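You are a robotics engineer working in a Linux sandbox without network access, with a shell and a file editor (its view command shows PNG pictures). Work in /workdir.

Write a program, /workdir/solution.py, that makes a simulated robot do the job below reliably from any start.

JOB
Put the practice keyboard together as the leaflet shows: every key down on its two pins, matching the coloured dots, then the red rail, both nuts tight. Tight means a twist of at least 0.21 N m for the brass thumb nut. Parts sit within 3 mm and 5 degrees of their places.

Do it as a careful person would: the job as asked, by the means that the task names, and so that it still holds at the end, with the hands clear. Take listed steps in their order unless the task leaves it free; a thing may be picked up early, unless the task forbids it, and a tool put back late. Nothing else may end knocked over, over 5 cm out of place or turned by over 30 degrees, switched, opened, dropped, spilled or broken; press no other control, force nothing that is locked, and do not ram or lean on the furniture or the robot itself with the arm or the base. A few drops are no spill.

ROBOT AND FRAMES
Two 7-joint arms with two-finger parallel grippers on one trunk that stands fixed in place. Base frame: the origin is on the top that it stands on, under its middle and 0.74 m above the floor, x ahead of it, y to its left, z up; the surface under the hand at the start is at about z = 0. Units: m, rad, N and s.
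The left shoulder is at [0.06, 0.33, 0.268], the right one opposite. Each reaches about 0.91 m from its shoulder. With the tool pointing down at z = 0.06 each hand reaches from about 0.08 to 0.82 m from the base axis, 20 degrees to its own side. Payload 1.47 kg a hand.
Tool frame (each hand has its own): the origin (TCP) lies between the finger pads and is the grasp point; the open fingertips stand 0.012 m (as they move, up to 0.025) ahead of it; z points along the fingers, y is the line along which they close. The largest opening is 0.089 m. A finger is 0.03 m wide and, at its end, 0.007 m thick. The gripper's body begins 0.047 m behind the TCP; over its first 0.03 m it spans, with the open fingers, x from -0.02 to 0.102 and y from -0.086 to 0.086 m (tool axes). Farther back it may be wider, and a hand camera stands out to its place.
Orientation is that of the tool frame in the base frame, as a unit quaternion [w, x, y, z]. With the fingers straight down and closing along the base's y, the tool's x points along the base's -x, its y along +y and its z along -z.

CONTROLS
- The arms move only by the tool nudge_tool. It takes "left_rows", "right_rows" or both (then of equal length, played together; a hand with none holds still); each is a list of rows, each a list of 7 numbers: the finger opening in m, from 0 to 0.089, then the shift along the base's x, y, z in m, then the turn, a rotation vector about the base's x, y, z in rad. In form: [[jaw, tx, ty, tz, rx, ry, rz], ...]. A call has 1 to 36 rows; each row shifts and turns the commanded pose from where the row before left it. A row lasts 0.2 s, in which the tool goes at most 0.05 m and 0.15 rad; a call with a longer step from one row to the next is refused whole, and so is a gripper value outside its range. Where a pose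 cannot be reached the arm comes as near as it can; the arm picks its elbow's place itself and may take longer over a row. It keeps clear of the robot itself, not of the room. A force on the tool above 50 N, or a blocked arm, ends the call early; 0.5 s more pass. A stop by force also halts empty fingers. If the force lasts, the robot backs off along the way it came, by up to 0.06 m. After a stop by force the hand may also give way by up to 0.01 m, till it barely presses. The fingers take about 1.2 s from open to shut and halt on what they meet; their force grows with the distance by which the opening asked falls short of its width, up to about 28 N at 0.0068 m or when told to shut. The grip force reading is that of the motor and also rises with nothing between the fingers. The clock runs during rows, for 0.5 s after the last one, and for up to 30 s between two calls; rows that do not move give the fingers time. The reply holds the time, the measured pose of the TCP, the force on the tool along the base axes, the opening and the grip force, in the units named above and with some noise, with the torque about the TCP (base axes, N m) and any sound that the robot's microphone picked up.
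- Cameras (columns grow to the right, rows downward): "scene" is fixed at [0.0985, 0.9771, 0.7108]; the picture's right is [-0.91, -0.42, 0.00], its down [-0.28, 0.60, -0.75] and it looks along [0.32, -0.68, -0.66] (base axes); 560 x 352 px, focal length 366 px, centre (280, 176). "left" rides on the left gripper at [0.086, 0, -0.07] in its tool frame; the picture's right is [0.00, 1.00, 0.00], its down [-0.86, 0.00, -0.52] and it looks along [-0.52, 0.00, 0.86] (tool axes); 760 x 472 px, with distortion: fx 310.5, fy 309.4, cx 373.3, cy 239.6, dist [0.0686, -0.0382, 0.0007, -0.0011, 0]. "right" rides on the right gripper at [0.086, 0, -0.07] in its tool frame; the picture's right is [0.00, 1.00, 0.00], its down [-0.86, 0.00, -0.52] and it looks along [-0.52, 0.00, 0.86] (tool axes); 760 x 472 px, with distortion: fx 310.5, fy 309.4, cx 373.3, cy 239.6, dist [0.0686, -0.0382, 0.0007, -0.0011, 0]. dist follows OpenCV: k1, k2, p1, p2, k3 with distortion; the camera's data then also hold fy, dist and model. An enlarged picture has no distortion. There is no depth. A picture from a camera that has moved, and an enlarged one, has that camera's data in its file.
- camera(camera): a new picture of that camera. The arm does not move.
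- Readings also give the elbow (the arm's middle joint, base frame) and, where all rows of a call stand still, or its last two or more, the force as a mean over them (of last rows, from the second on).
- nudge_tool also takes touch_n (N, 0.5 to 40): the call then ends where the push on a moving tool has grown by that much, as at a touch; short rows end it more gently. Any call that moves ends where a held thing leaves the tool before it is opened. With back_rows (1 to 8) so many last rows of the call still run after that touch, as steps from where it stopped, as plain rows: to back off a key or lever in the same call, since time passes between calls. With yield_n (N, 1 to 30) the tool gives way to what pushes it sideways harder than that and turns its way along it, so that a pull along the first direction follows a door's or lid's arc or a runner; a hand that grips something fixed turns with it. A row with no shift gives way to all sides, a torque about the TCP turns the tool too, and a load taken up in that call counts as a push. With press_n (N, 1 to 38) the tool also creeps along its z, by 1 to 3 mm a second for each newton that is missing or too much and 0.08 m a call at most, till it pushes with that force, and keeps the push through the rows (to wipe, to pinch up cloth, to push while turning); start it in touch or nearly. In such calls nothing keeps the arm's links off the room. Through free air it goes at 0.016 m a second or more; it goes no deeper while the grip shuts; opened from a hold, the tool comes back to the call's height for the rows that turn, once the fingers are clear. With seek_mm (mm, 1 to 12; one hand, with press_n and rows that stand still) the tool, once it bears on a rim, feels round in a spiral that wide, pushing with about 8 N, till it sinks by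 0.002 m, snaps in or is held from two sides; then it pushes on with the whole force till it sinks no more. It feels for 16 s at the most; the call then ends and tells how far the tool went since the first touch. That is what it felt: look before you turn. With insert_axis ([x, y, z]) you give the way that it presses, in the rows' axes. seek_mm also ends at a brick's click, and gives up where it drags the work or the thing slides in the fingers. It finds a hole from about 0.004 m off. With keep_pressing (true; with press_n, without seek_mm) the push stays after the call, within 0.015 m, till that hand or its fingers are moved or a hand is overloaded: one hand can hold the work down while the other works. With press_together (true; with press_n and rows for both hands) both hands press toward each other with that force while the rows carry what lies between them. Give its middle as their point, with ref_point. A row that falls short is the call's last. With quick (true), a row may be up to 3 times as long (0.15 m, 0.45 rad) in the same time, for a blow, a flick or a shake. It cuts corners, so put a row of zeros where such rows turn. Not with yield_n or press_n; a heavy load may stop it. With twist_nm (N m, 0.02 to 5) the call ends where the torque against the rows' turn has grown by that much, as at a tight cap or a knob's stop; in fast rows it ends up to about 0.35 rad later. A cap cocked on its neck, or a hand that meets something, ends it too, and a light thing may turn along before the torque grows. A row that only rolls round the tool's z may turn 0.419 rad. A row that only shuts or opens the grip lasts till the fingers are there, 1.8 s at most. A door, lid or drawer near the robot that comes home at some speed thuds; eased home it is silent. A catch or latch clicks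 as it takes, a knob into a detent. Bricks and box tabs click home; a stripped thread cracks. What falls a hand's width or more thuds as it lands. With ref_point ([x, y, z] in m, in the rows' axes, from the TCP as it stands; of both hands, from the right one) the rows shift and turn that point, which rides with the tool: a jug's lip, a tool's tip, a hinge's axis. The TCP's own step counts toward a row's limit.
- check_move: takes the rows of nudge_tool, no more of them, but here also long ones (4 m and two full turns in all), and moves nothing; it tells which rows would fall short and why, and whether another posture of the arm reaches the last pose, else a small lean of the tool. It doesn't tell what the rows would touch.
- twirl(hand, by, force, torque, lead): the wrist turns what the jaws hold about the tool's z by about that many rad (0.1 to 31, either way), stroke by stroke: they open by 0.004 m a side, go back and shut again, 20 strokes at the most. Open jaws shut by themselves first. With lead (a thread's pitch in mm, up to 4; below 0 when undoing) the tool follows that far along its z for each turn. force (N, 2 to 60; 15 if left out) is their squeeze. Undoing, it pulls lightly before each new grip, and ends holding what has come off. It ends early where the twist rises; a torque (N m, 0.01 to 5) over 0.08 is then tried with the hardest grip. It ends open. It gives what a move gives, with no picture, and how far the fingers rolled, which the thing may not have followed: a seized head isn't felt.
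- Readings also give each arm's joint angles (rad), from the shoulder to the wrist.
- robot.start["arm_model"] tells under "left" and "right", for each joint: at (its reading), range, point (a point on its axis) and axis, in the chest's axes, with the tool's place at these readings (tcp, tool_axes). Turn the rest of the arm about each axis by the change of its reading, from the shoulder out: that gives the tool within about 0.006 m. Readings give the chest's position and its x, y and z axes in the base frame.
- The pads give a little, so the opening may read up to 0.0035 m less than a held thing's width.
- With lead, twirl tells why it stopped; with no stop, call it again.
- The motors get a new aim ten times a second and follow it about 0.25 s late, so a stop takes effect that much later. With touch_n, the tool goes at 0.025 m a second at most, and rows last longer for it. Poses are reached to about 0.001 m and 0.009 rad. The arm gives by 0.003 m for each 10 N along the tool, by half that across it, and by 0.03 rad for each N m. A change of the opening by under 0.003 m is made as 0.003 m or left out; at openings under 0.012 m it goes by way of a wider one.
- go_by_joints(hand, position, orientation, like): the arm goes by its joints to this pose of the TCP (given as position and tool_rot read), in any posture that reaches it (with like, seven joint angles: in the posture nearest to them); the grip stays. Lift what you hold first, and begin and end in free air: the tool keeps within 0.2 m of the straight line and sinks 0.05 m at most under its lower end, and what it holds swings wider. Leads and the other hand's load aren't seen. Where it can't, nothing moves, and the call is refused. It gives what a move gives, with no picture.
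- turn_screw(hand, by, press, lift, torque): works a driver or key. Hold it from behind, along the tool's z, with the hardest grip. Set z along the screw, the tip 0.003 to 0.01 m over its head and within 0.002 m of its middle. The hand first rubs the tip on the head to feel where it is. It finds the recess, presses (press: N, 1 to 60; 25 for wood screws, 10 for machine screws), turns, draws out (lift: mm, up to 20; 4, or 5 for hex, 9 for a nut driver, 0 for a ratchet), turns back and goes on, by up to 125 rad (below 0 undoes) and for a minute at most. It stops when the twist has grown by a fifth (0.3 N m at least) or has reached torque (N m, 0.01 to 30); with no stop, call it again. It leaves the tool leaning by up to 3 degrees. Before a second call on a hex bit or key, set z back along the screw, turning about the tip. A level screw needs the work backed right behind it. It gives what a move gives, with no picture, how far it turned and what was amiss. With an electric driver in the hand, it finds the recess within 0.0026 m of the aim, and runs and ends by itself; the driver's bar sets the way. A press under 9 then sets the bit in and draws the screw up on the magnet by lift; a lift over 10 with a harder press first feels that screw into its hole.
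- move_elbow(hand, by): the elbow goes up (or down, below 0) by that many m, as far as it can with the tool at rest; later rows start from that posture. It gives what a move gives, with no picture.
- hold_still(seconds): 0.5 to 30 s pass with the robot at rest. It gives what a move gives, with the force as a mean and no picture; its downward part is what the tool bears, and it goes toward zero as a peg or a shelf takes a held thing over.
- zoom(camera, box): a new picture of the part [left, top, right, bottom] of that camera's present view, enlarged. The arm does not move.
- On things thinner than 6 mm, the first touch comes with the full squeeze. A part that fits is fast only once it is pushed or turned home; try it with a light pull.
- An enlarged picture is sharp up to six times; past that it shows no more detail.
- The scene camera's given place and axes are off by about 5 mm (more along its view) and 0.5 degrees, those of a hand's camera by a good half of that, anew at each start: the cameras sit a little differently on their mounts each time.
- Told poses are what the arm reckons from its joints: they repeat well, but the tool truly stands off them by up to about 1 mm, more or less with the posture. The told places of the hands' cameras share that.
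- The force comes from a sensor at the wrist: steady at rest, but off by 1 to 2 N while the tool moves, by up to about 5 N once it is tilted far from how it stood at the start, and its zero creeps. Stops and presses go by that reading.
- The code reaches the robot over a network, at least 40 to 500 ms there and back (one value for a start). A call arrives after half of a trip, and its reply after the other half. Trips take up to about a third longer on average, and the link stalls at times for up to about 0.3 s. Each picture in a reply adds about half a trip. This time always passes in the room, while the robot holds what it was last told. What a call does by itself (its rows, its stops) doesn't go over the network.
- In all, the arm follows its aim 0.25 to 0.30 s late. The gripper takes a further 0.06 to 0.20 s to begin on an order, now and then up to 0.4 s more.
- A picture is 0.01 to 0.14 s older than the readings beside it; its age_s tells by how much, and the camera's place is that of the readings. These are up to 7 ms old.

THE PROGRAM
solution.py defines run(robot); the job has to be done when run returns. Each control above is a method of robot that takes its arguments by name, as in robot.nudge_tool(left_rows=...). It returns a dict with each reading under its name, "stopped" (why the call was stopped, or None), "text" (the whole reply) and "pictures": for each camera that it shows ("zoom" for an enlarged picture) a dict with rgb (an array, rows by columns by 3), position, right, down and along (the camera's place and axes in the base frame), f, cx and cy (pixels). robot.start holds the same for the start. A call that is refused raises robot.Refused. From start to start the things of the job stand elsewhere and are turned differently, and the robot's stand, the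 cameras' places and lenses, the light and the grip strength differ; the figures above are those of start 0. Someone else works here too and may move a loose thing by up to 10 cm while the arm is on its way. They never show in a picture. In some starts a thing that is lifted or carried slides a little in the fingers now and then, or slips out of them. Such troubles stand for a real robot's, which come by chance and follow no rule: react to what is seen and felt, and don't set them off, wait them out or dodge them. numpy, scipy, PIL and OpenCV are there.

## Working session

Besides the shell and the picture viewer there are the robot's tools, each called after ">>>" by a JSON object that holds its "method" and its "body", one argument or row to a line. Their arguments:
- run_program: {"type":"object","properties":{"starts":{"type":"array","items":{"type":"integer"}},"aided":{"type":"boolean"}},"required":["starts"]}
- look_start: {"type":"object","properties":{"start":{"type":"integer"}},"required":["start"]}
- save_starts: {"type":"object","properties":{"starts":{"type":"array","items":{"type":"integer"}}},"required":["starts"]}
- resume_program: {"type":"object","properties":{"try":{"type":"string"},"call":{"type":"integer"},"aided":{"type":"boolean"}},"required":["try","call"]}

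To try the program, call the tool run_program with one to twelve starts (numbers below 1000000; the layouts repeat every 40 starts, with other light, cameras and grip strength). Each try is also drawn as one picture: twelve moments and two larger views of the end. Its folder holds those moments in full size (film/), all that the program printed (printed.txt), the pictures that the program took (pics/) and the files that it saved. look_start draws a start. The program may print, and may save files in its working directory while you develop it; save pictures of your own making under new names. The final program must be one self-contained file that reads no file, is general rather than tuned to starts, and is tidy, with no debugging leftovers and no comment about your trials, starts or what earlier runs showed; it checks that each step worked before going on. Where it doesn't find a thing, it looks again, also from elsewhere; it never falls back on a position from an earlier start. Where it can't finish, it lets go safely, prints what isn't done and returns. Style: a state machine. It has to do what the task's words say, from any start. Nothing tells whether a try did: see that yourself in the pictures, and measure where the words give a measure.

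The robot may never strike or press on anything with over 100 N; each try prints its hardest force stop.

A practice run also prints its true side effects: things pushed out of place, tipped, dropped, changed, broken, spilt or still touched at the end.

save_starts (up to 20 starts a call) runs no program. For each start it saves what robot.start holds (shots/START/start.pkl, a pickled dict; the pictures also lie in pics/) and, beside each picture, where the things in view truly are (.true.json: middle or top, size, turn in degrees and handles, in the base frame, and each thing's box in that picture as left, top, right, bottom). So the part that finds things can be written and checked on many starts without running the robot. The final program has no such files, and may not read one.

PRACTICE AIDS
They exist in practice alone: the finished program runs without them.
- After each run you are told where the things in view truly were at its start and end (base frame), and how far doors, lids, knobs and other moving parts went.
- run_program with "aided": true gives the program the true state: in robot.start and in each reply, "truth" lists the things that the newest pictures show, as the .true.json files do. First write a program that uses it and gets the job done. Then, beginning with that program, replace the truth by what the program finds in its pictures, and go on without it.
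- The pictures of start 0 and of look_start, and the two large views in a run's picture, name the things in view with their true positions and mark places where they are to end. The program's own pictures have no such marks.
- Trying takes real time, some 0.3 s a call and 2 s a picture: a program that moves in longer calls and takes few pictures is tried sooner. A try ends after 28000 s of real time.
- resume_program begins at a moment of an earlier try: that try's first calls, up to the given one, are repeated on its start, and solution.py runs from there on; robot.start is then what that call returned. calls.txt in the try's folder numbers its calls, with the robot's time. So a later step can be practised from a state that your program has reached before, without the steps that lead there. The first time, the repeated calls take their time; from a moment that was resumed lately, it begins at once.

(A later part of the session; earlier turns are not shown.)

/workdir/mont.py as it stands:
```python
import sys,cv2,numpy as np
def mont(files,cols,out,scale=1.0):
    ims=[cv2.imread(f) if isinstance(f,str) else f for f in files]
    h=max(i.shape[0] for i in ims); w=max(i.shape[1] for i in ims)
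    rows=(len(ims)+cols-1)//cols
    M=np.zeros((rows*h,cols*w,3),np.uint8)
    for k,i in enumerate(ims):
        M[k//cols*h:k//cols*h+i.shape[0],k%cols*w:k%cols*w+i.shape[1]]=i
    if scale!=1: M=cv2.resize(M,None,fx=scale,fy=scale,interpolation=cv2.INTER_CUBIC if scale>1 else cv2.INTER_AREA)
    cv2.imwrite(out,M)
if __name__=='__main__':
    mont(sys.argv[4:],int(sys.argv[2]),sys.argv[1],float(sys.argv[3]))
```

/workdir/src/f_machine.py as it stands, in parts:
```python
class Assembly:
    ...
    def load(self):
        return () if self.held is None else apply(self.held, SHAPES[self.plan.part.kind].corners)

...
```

```bash
cd /workdir && for d in runs/063_start*; do echo "$d: printed[$(cat $d/printed.txt | tr '\n' ';')] pics $(ls $d/pics 2>/dev/null | grep -c png)"; done; ls runs/063_start163 runs/063_start163/film; ls runs/063_start163/pics | tail -5; grep -n -i "stop\|thud\|left the" runs/063_start162/calls.txt | head -20; tail -3 runs/063_start162/calls.txt | cut -c1-300
```

```text
runs/063_start160: printed[] pics 135
runs/063_start161: printed[] pics 130
runs/063_start162: printed[] pics 146
runs/063_start163: printed[] pics 135
runs/063_start164: printed[] pics 191
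runs/063_start165: printed[] pics 163
runs/063_start166: printed[] pics 131
runs/063_start167: printed[] pics 128
runs/063_start168: printed[] pics 180
runs/063_start169: printed[] pics 132
runs/063_start163:
calls.txt
film
film.png
pics
printed.txt
solution.py

runs/063_start163/film:
00_0s.png
01_36s.png
02_95s.png
03_141s.png
04_223s.png
05_314s.png
06_485s.png
07_673s.png
08_836s.png
09_982s.png
10_1215s.png
11_1373s.png
617_right.png
619_right.json
619_right.png
715_right.json
715_right.png
686 1408.3 s nudge_tool
687 1412.6 s nudge_tool
688 1414.1 s go_by_joints
```

View /workdir/runs/063_start163/film.png

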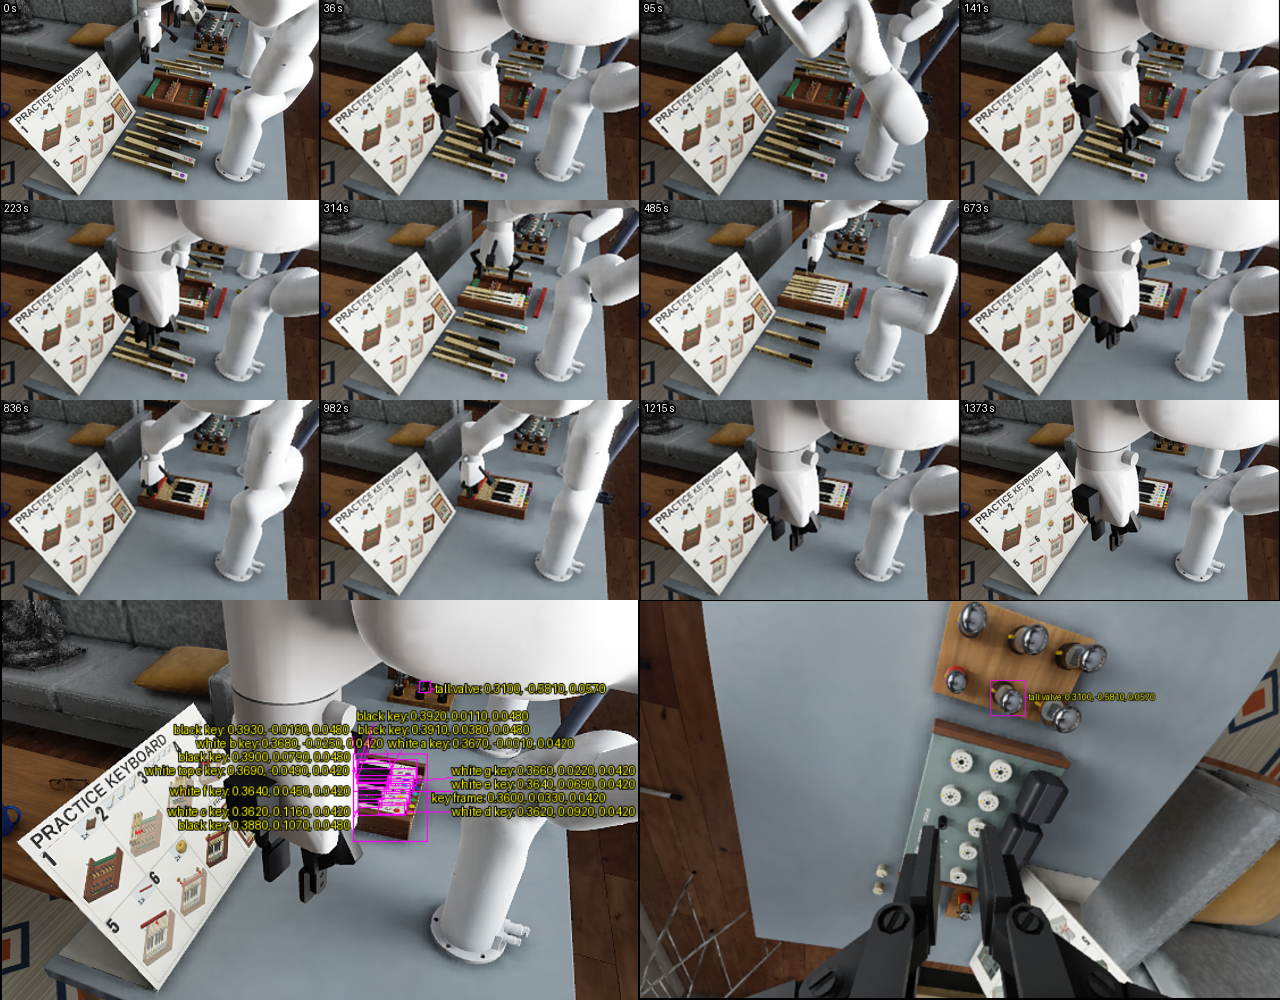

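```bash
cd /workdir && cat > last.py <<'E'
import sys,glob,cv2,numpy as np
from mont import mont
ims=[]
for d in sorted(glob.glob(f'runs/{sys.argv[1]}_start*')):
    fs=sorted([f for f in glob.glob(d+'/pics/*.png') if 'scene' not in f],key=lambda f:int(f.split('/')[-1].split('_')[0]))
    im=cv2.imread(fs[-1])[20:400,130:630].copy(); cv2.putText(im,d.split('start')[1]+' '+fs[-1].split('/')[-1],(5,20),0,.7,(0,255,255),2); ims.append(im)
    print(d,repr(open(d+'/printed.txt').read()),fs[-1])
mont(ims,4,'v/a.png',1)
E
python3 last.py 063
```

```text
runs/063_start160 '' runs/063_start160/pics/723_right.png
runs/063_start161 '' runs/063_start161/pics/724_right.png
runs/063_start162 '' runs/063_start162/pics/744_left.png
runs/063_start163 '' runs/063_start163/pics/715_right.png
runs/063_start164 '' runs/063_start164/pics/1019_right.png
runs/063_start165 '' runs/063_start165/pics/868_left.png
runs/063_start166 '' runs/063_start166/pics/718_right.png
runs/063_start167 '' runs/063_start167/pics/700_right.png
runs/063_start168 '' runs/063_start168/pics/946_right.png
runs/063_start169 '' runs/063_start169/pics/710_right.png
```

View /workdir/v/a.png

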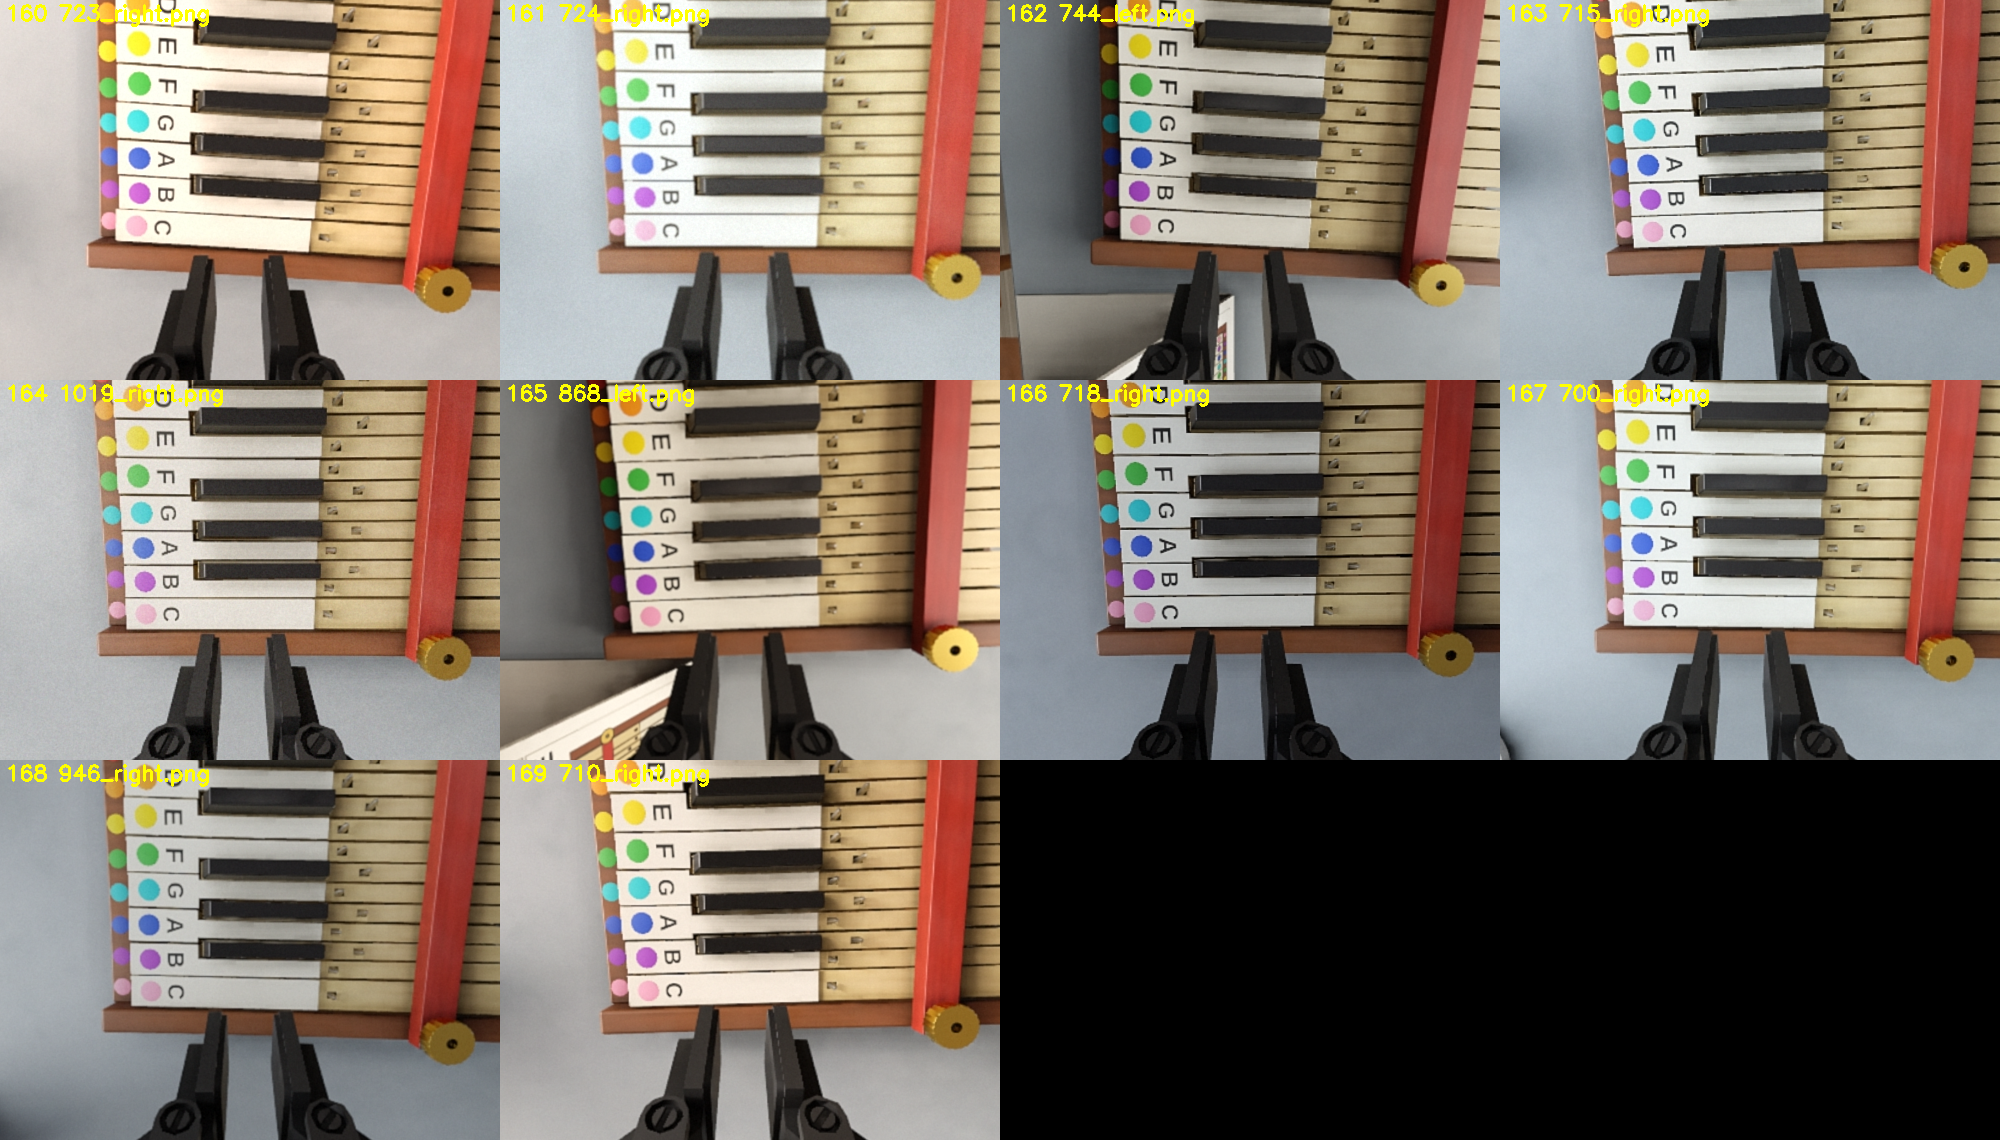

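```bash
cd /workdir && cat > first.py <<'E'
import sys,glob,cv2,json,numpy as np
from mont import mont
ims=[]
for d in sorted(glob.glob(f'runs/{sys.argv[1]}_start*')):
    fs=sorted([f for f in glob.glob(d+'/pics/*.png') if 'scene' not in f],key=lambda f:int(f.split('/')[-1].split('_')[0]))
    ns=[int(f.split('/')[-1].split('_')[0]) for f in fs]
    gaps=[i for i in range(1,len(fs)) if ns[i]-ns[i-1]>60]
    f=fs[gaps[0]]
    im=cv2.imread(f)[20:400,130:630].copy(); cv2.putText(im,d.split('start')[1]+' '+f.split('/')[-1],(5,20),0,.7,(0,255,255),2); ims.append(im)
    print(d,[(ns[i-1],ns[i]) for i in gaps])
mont(ims,4,'v/a.png',.8)
E
python3 first.py 063; python3 - <<'E'
import glob,json
d='/workdir/runs/063_start162'
fs=sorted(glob.glob(d+'/pics/*.json'),key=lambda f:int(f.split('/')[-1].split('_')[0]))
print(' | '.join(f"{f.split('/')[-1][:-5]} "+','.join(f'{100*x:.0f}' for x in json.load(open(f))['position']) for f in fs[20:]))
E
```

```text
runs/063_start160 [(498, 603), (627, 723)]
runs/063_start161 [(461, 579), (626, 724)]
runs/063_start162 [(530, 625), (649, 744)]
runs/063_start163 [(476, 577), (619, 715)]
runs/063_start164 [(799, 906), (928, 1019)]
runs/063_start165 [(614, 737), (781, 868)]
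runs/063_start166 [(489, 595), (618, 718)]
runs/063_start167 [(474, 567), (593, 700)]
runs/063_start168 [(710, 805), (839, 946)]
runs/063_start169 [(474, 579), (618, 710)]
050_right 53,3,28 | 056_right 45,-16,46 | 059_right 21,-12,46 | 061_right 30,-31,46 | 064_right 29,-50,46 | 066_right 36,-53,46 | 071_left 45,16,46 | 074_left 21,12,46 | 076_left 30,31,46 | 079_left 29,50,46 | 081_left 36,53,46 | 089_right 30,-27,26 | 093_right 31,-30,16 | 099_right 53,-7,27 | 102_right 52,-10,17 | 104_right 52,-10,15 | 108_right 53,-9,27 | 111_right 53,-10,17 | 115_right 53,-10,15 | 121_right 54,1,27 | 128_left 31,23,26 | 132_left 33,23,16 | 138_left 53,-5,27 | 140_left 52,-7,17 | 142_left 52,-7,14 | 147_left 54,4,27 | 154_right 32,-18,26 | 161_right 36,-17,16 | 167_right 53,-3,27 | 169_right 49,-4,18 | 172_right 49,-4,14 | 177_right 54,7,27 | 179_right 39,-29,26 | 183_right 59,-40,16 | 189_right 53,-2,27 | 191_right 52,-3,18 | 193_right 52,-3,15 | 198_right 54,8,27 | 205_left 33,14,26 | 212_left 37,14,16 | 218_left 53,-1,27 | 220_left 50,-0,17 | 222_left 50,-0,14 | 227_left 53,-11,27 | 234_right 32,-24,26 | 240_right 33,-25,16 | 246_right 53,1,27 | 248_right 53,2,17 | 250_right 53,2,14 | 255_right 53,-9,27 | 263_left 22,62,26 | 268_left 16,45,16 | 273_left 53,2,27 | 275_left 53,5,17 | 277_left 53,5,14 | 283_left 53,-6,27 | 285_left 34,29,26 | 288_left 35,32,16 | 295_left 35,29,26 | 298_left 35,30,16 | 303_left 53,4,27 | 305_left 53,7,17 | 307_left 53,7,15 | 312_left 53,1,27 | 314_left 53,7,17 | 317_left 53,7,15 | 322_left 53,-4,27 | 329_right 36,-21,26 | 335_right 35,-21,16 | 341_right 53,-6,27 | 343_right 52,-9,17 | 345_right 52,-9,14 | 350_right 54,2,27 | 352_right 36,-31,26 | 356_right 35,-34,16 | 361_right 53,-4,27 | 363_right 52,-6,17 | 365_right 52,-6,14 | 370_right 54,5,27 | 377_left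 35,19,26 | 383_left 35,19,16 | 388_left 53,-2,27 | 390_left 53,-2,17 | 393_left 53,-2,14 | 398_left 54,9,27 | 400_left 30,34,26 | 406_left 29,38,16 | 412_left 53,0,27 | 414_left 53,1,17 | 416_left 53,1,14 | 421_left 53,-10,27 | 424_left 40,27,26 | 428_left 35,27,16 | 433_left 53,2,27 | 435_left 53,4,17 | 437_left 53,4,14 | 443_left 53,-7,27 | 450_right 25,18,26 | 454_right 16,18,15 | 460_right 53,-4,27 | 462_right 40,-14,19 | 465_right 40,-14,16 | 469_right 53,-7,27 | 471_right 40,-14,20 | 474_right 40,-14,16 | 479_right 53,-2,27 | 483_right 53,-3,27 | 488_right 25,-18,22 | 494_right 32,-19,26 | 497_right 28,-18,15 | 503_right 53,-3,27 | 505_right 41,9,19 | 508_right 41,9,16 | 513_right 53,-1,27 | 516_right 15,11,26 | 521_right 13,13,15 | 526_right 53,-8,27 | 528_right 40,-2,19 | 530_right 40,-2,18 | 625_right 53,-6,27 | 632_left 25,-15,26 | 635_left 23,-17,15 | 640_left 53,5,27 | 642_left 41,1,19 | 649_left 41,1,18 | 744_left 53,3,27
```

View /workdir/v/a.png

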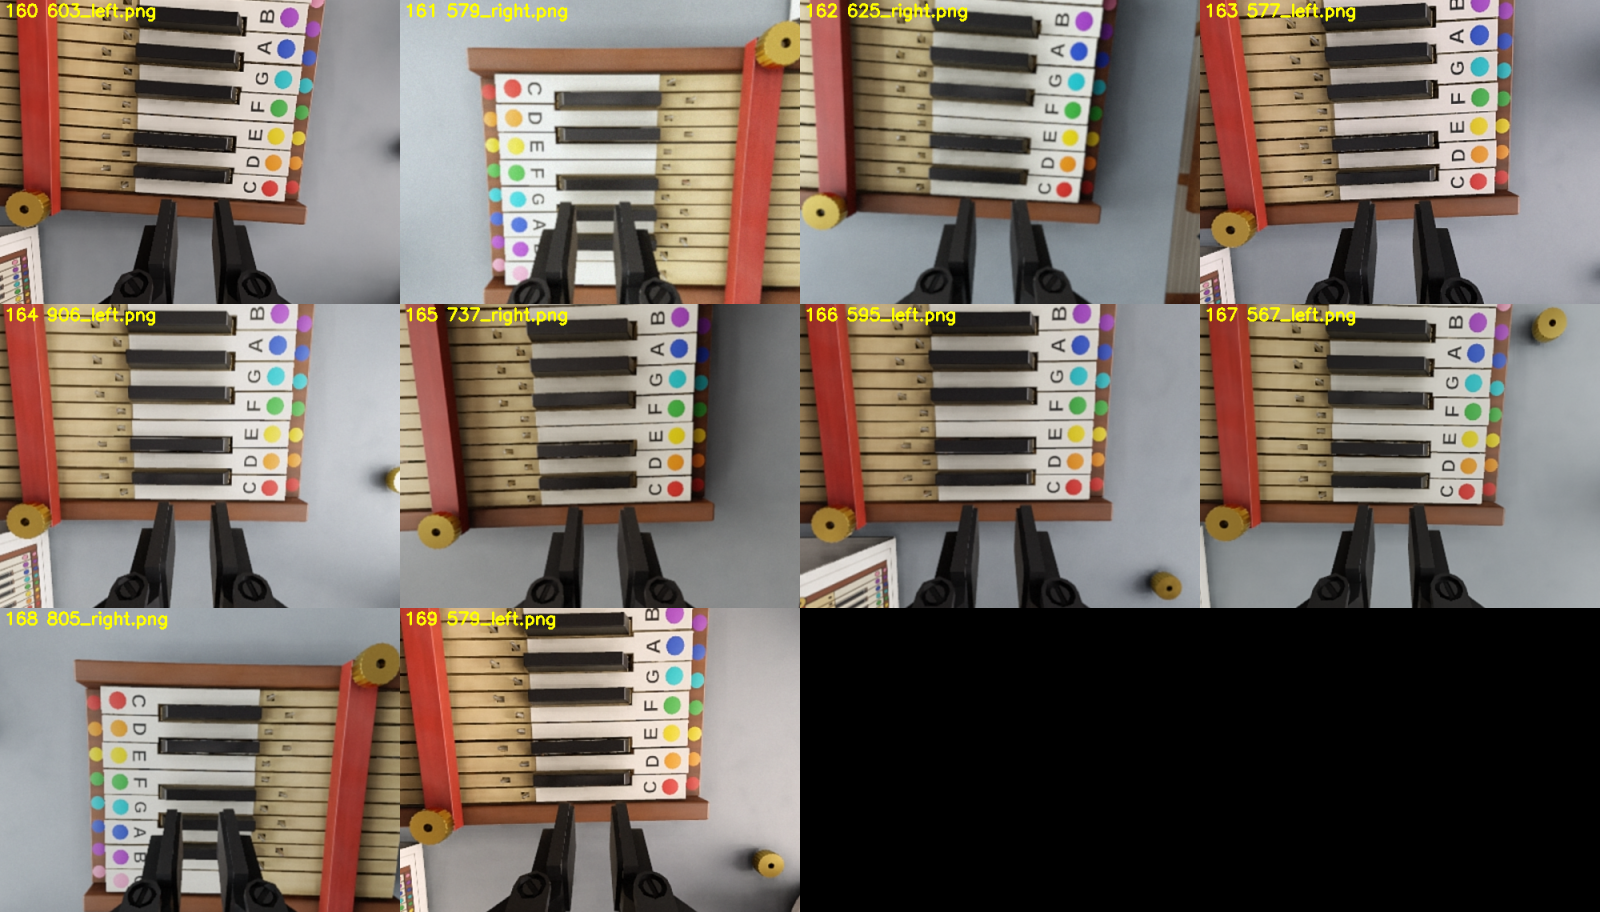

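View /workdir/runs/063_start162/film.png

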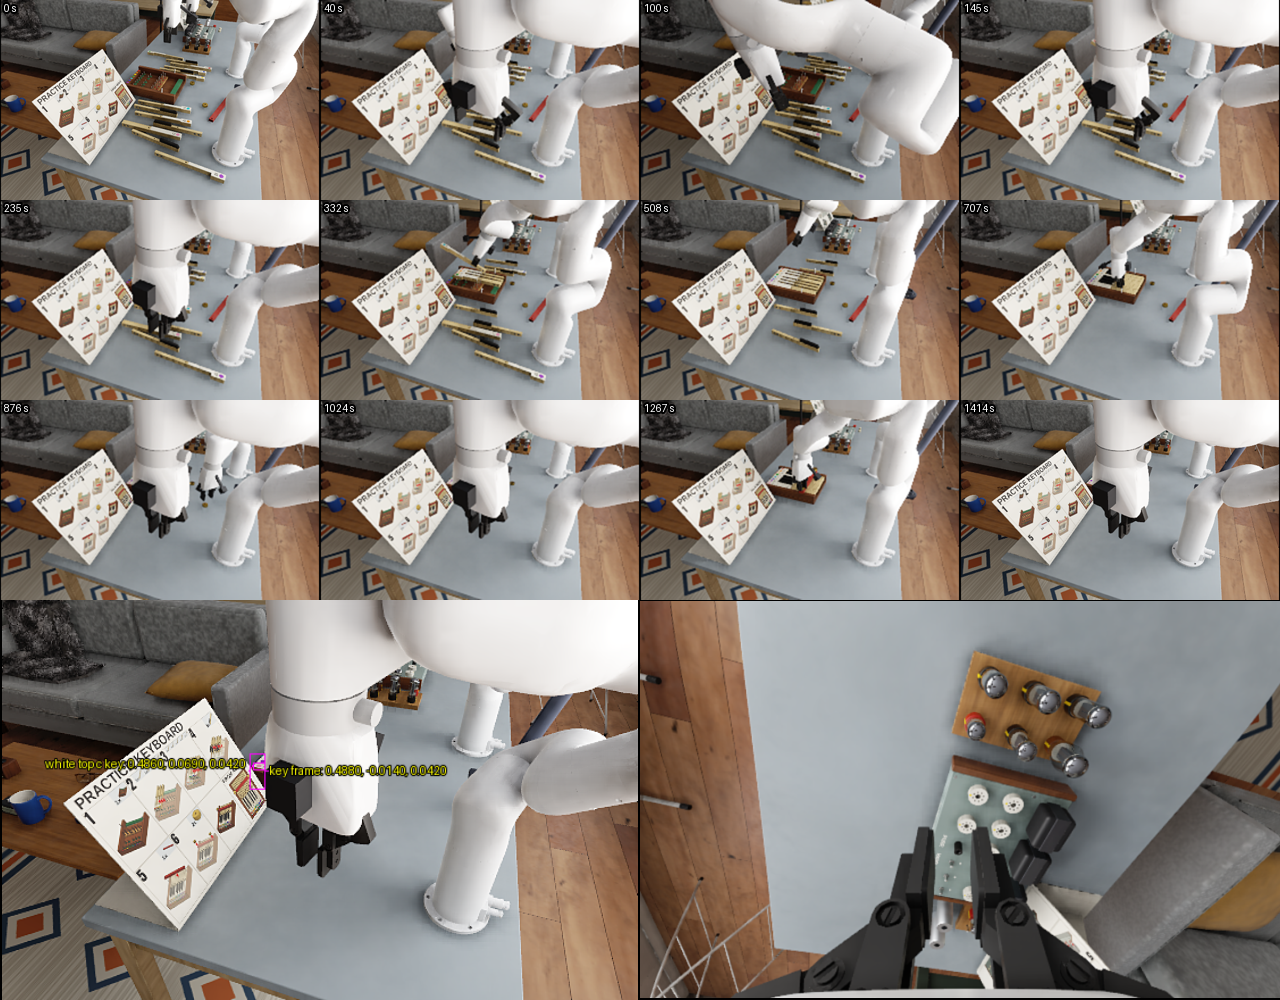

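```bash
cd /workdir && python3 - <<'E'
import glob,json
d='/workdir/runs/063_start162'
fs=sorted(glob.glob(d+'/pics/*.json'),key=lambda f:(int(f.split('/')[-1].split('_')[0]),f))[3:]
L=[l.split() for l in open(d+'/calls.txt') if l[0].isdigit()]
k=0;t0=0;out=[]
for l in L:
    t=float(l[1]); s=f"{l[3][0]}{t-t0:.1f}"; t0=t
    if l[3]=='camera':
        s=f"\n[{l[0]}:{fs[k].split('/')[-1][:-5]} "+','.join(f'{100*x:.0f}' for x in json.load(open(fs[k]))['position'])+']'; k+=1
    out.append(s)
txt=' '.join(out).split('\n')
print('\n'.join(txt[60:72])); print('...'); print('\n'.join(txt[-32:]))
E
sed -n 520,567p src/f_machine.py
```

```text
[188:222_left 50,-0,14] n1.7 n1.4 n0.9 n1.6 
[193:227_left 53,-11,27] n2.4 n1.4 n5.6 g1.0 n2.7 
[199:234_right 32,-24,26] n2.1 n1.4 g1.4 n1.8 n4.7 
[205:240_right 33,-25,16] n3.5 n1.4 n1.4 n5.4 
[210:246_right 53,1,27] n1.7 
[212:248_right 53,2,17] n2.5 
[214:250_right 53,2,14] n1.4 n1.3 n1.0 n1.4 
[219:255_right 53,-9,27] n1.9 n1.4 n4.2 g1.2 c0.0 n5.4 
[226:263_left 22,62,26] c0.6 n3.0 n4.8 
[230:268_left 16,45,16] n3.5 n1.4 n1.4 n6.2 
[235:273_left 53,2,27] n1.7 
[237:275_left 53,5,17] n2.5 
...
[388:435_left 53,4,17] n2.6 
[390:437_left 53,4,14] n1.3 n1.4 n1.0 n2.3 
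[395:443_left 53,-7,27] n2.9 n1.4 n5.2 g1.2 c0.1 n5.4 
[402:450_right 25,18,26] c0.5 n1.6 n5.0 
[406:454_right 16,18,15] n3.5 n1.5 n1.4 n6.6 
[411:460_right 53,-4,27] n1.9 
[413:462_right 40,-14,19] n7.9 n6.6 
[416:465_right 40,-14,16] n2.2 n1.0 n1.6 
[420:469_right 53,-7,27] n2.0 
[422:471_right 40,-14,20] n7.9 n6.6 
[425:474_right 40,-14,16] n2.2 n1.0 n1.6 
[429:479_right 53,-2,27] n1.4 n1.2 n1.0 
[433:483_right 53,-3,27] n1.4 n1.2 c0.2 n7.4 
[438:488_right 25,-18,22] n6.6 n1.2 n1.3 n1.4 n3.7 
[444:494_right 32,-19,26] n2.9 n5.0 
[447:497_right 28,-18,15] n3.5 n1.3 n1.4 n3.2 
[452:503_right 53,-3,27] n1.8 
[454:505_right 41,9,19] n8.3 n6.6 
[457:508_right 41,9,16] n1.3 n1.4 n1.0 n1.7 
[462:513_right 53,-1,27] c6.4 n2.6 
[465:516_right 15,11,26] c1.3 n1.4 n5.0 
[469:521_right 13,13,15] n3.5 n1.6 n1.4 n2.9 
[474:526_right 53,-8,27] n1.6 
[476:528_right 40,-2,19] n2.6 
[478:530_right 40,-2,18] n1.3 n3.6 n1.4 n4.6 n1.4 n3.8 n1.7 n4.6 n1.2 n3.8 n1.4 n4.6 n1.3 n3.8 n1.4 n4.6 n1.6 n3.8 n1.4 n4.6 n1.2 n3.7 n1.4 n4.6 n1.2 n3.8 n1.6 n4.6 n1.1 n3.8 n1.6 n4.6 n1.2 n3.8 n1.3 n4.7 n1.1 n3.8 n1.6 n4.6 n1.4 n3.8 n1.6 n4.6 n1.1 n3.8 n1.4 n4.6 n1.2 n3.8 n1.6 n5.3 n2.0 n3.8 n1.4 n4.6 n1.1 n3.8 n1.6 n4.6 n1.4 n3.8 n1.6 n4.5 n1.2 n3.8 n1.6 n4.6 n1.2 n3.8 n1.6 n3.7 n1.2 n2.8 n1.4 n1.2 n1.2 n1.4 n1.2 n1.9 n1.4 n1.4 n1.4 n1.4 n1.3 n1.4 n3.0 n1.2 n1.4 n3.4 
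[569:625_right 53,-6,27] n6.1 n1.4 n4.2 g1.6 n5.7 
[575:632_left 25,-15,26] n3.6 n5.0 
[578:635_left 23,-17,15] n3.5 n1.5 n1.4 n2.4 
[583:640_left 53,5,27] n1.7 
[585:642_left 41,1,19] n2.4 n3.6 n3.5 n3.6 n3.6 n3.6 
[592:649_left 41,1,18] n1.4 n1.2 n1.4 n4.6 n1.6 n3.8 n1.6 n4.6 n1.8 n3.8 n1.3 n4.6 n1.2 n3.8 n1.4 n4.6 n1.3 n3.8 n1.6 n4.6 n1.6 n3.8 n1.4 n4.6 n1.6 n3.8 n1.5 n4.6 n1.2 n3.8 n1.6 n4.6 n1.2 n3.7 n1.6 n4.6 n1.2 n3.8 n1.4 n4.6 n1.3 n3.8 n1.4 n4.6 n1.2 n3.8 n1.3 n4.6 n1.2 n3.8 n1.9 n4.6 n1.2 n3.7 n1.4 n4.6 n1.2 n3.8 n1.4 n4.6 n1.4 n3.7 n1.4 n4.6 n1.4 n3.8 n1.4 n4.6 n1.6 n3.8 n1.5 n2.5 n1.4 n1.7 n1.4 n1.0 n1.4 n1.4 n1.5 n1.8 n1.4 n1.4 n1.4 n1.4 n1.4 n1.3 n1.4 n3.2 n1.2 n1.4 n1.6 
[684:744_left 53,3,27] n1.7 n1.4 n4.3 g1.5
    def handover(self):
        """Rights a toppled part by a quarter turn: held out aslant, it passes to the other hand by its next face."""
        giver, plan, given = self.arm, self.plan, self.plan.grasp
        taker = next(arm for arm in self.arms if arm is not giver)
        way = -np.copysign(1, given.along)
        quarter = given.quarter - np.sign(given.quarter)
        taken = side_grasp(plan.part.kind, given.along + 0.11 * way, quarter, np.pi * (way > 0))
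        aslant = pose(roll=-(given.quarter + taken.quarter) * np.pi / 4)
        between = aslant @ pose((-(given.along + taken.along) / 2, 0, 0))
        where = max((pose(MEETING, yaw) @ between for yaw in (0, np.pi)),
                    key=lambda option: (option @ given.hand)[1, 2] * giver.side)
        self.lift()
        giver.travel(where @ given.hand, self.load())
        taker.jaw = taken.width + 0.035
        taker.travel(backed(where @ taken.hand, 0.09))
        if taker.feel(where @ taken.hand) < NEAR_ENOUGH:
            taker.grip(0)
        passed = taker.jaw == 0 and abs(taker.opening - taken.width) < 0.005
        if passed:
            self.arm, self.held, plan.arm, plan.grasp = taker, inverse(taken.hand), taker, taken
        free = giver if passed else taker
        free.grip(free.opening + 0.025)
        free.withdraw(0.09)
        self.use(self.arm)
        return State.HANDOVER if passed and taken.quarter else State.SHIFT

    def shift(self):
        """Sets the part down at a free spot. Unless it is then sure to stand upright, it is looked for afresh."""
        arm, kind, grasp = self.arm, self.plan.part.kind, self.plan.grasp
        lying = raised(grasp.lying, -apply(grasp.lying, SHAPES[kind].skin[:, :3])[:, 2].min())
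        self.lift()
        spot = self.free_spot(lying @ grasp.hand)
        self.failed.append(spot @ lying @ grasp.hand)
        arm.bring(raised(spot @ lying @ grasp.hand, 0.12), self.load())
        if not self.holds_part():
            return State.RECOVER
        sure = lying[2, 2] > 0.99 and abs(arm.opening - grasp.width) < 0.004
        sure = sure and not (kind == "nut" and self.plan.part.astray) and self.see_held(arm.look())
        if arm.feel(raised(spot @ lying, -0.001) @ inverse(self.held)) > NEAR_ENOUGH and not arm.reply["stopped"]:
            raise Halted
        self.failed.pop()
        self.let_go()
        self.loose.append(Sighting(kind, spot))
        if not sure:
            self.lose(self.loose[-1])
        arm.withdraw()
        return State.CHOOSE
```

```bash
cd /workdir && cp -r src src_063 && cp solution.py final_063.py
python3 dev.py x_log.py
```

```text
(no output)
```

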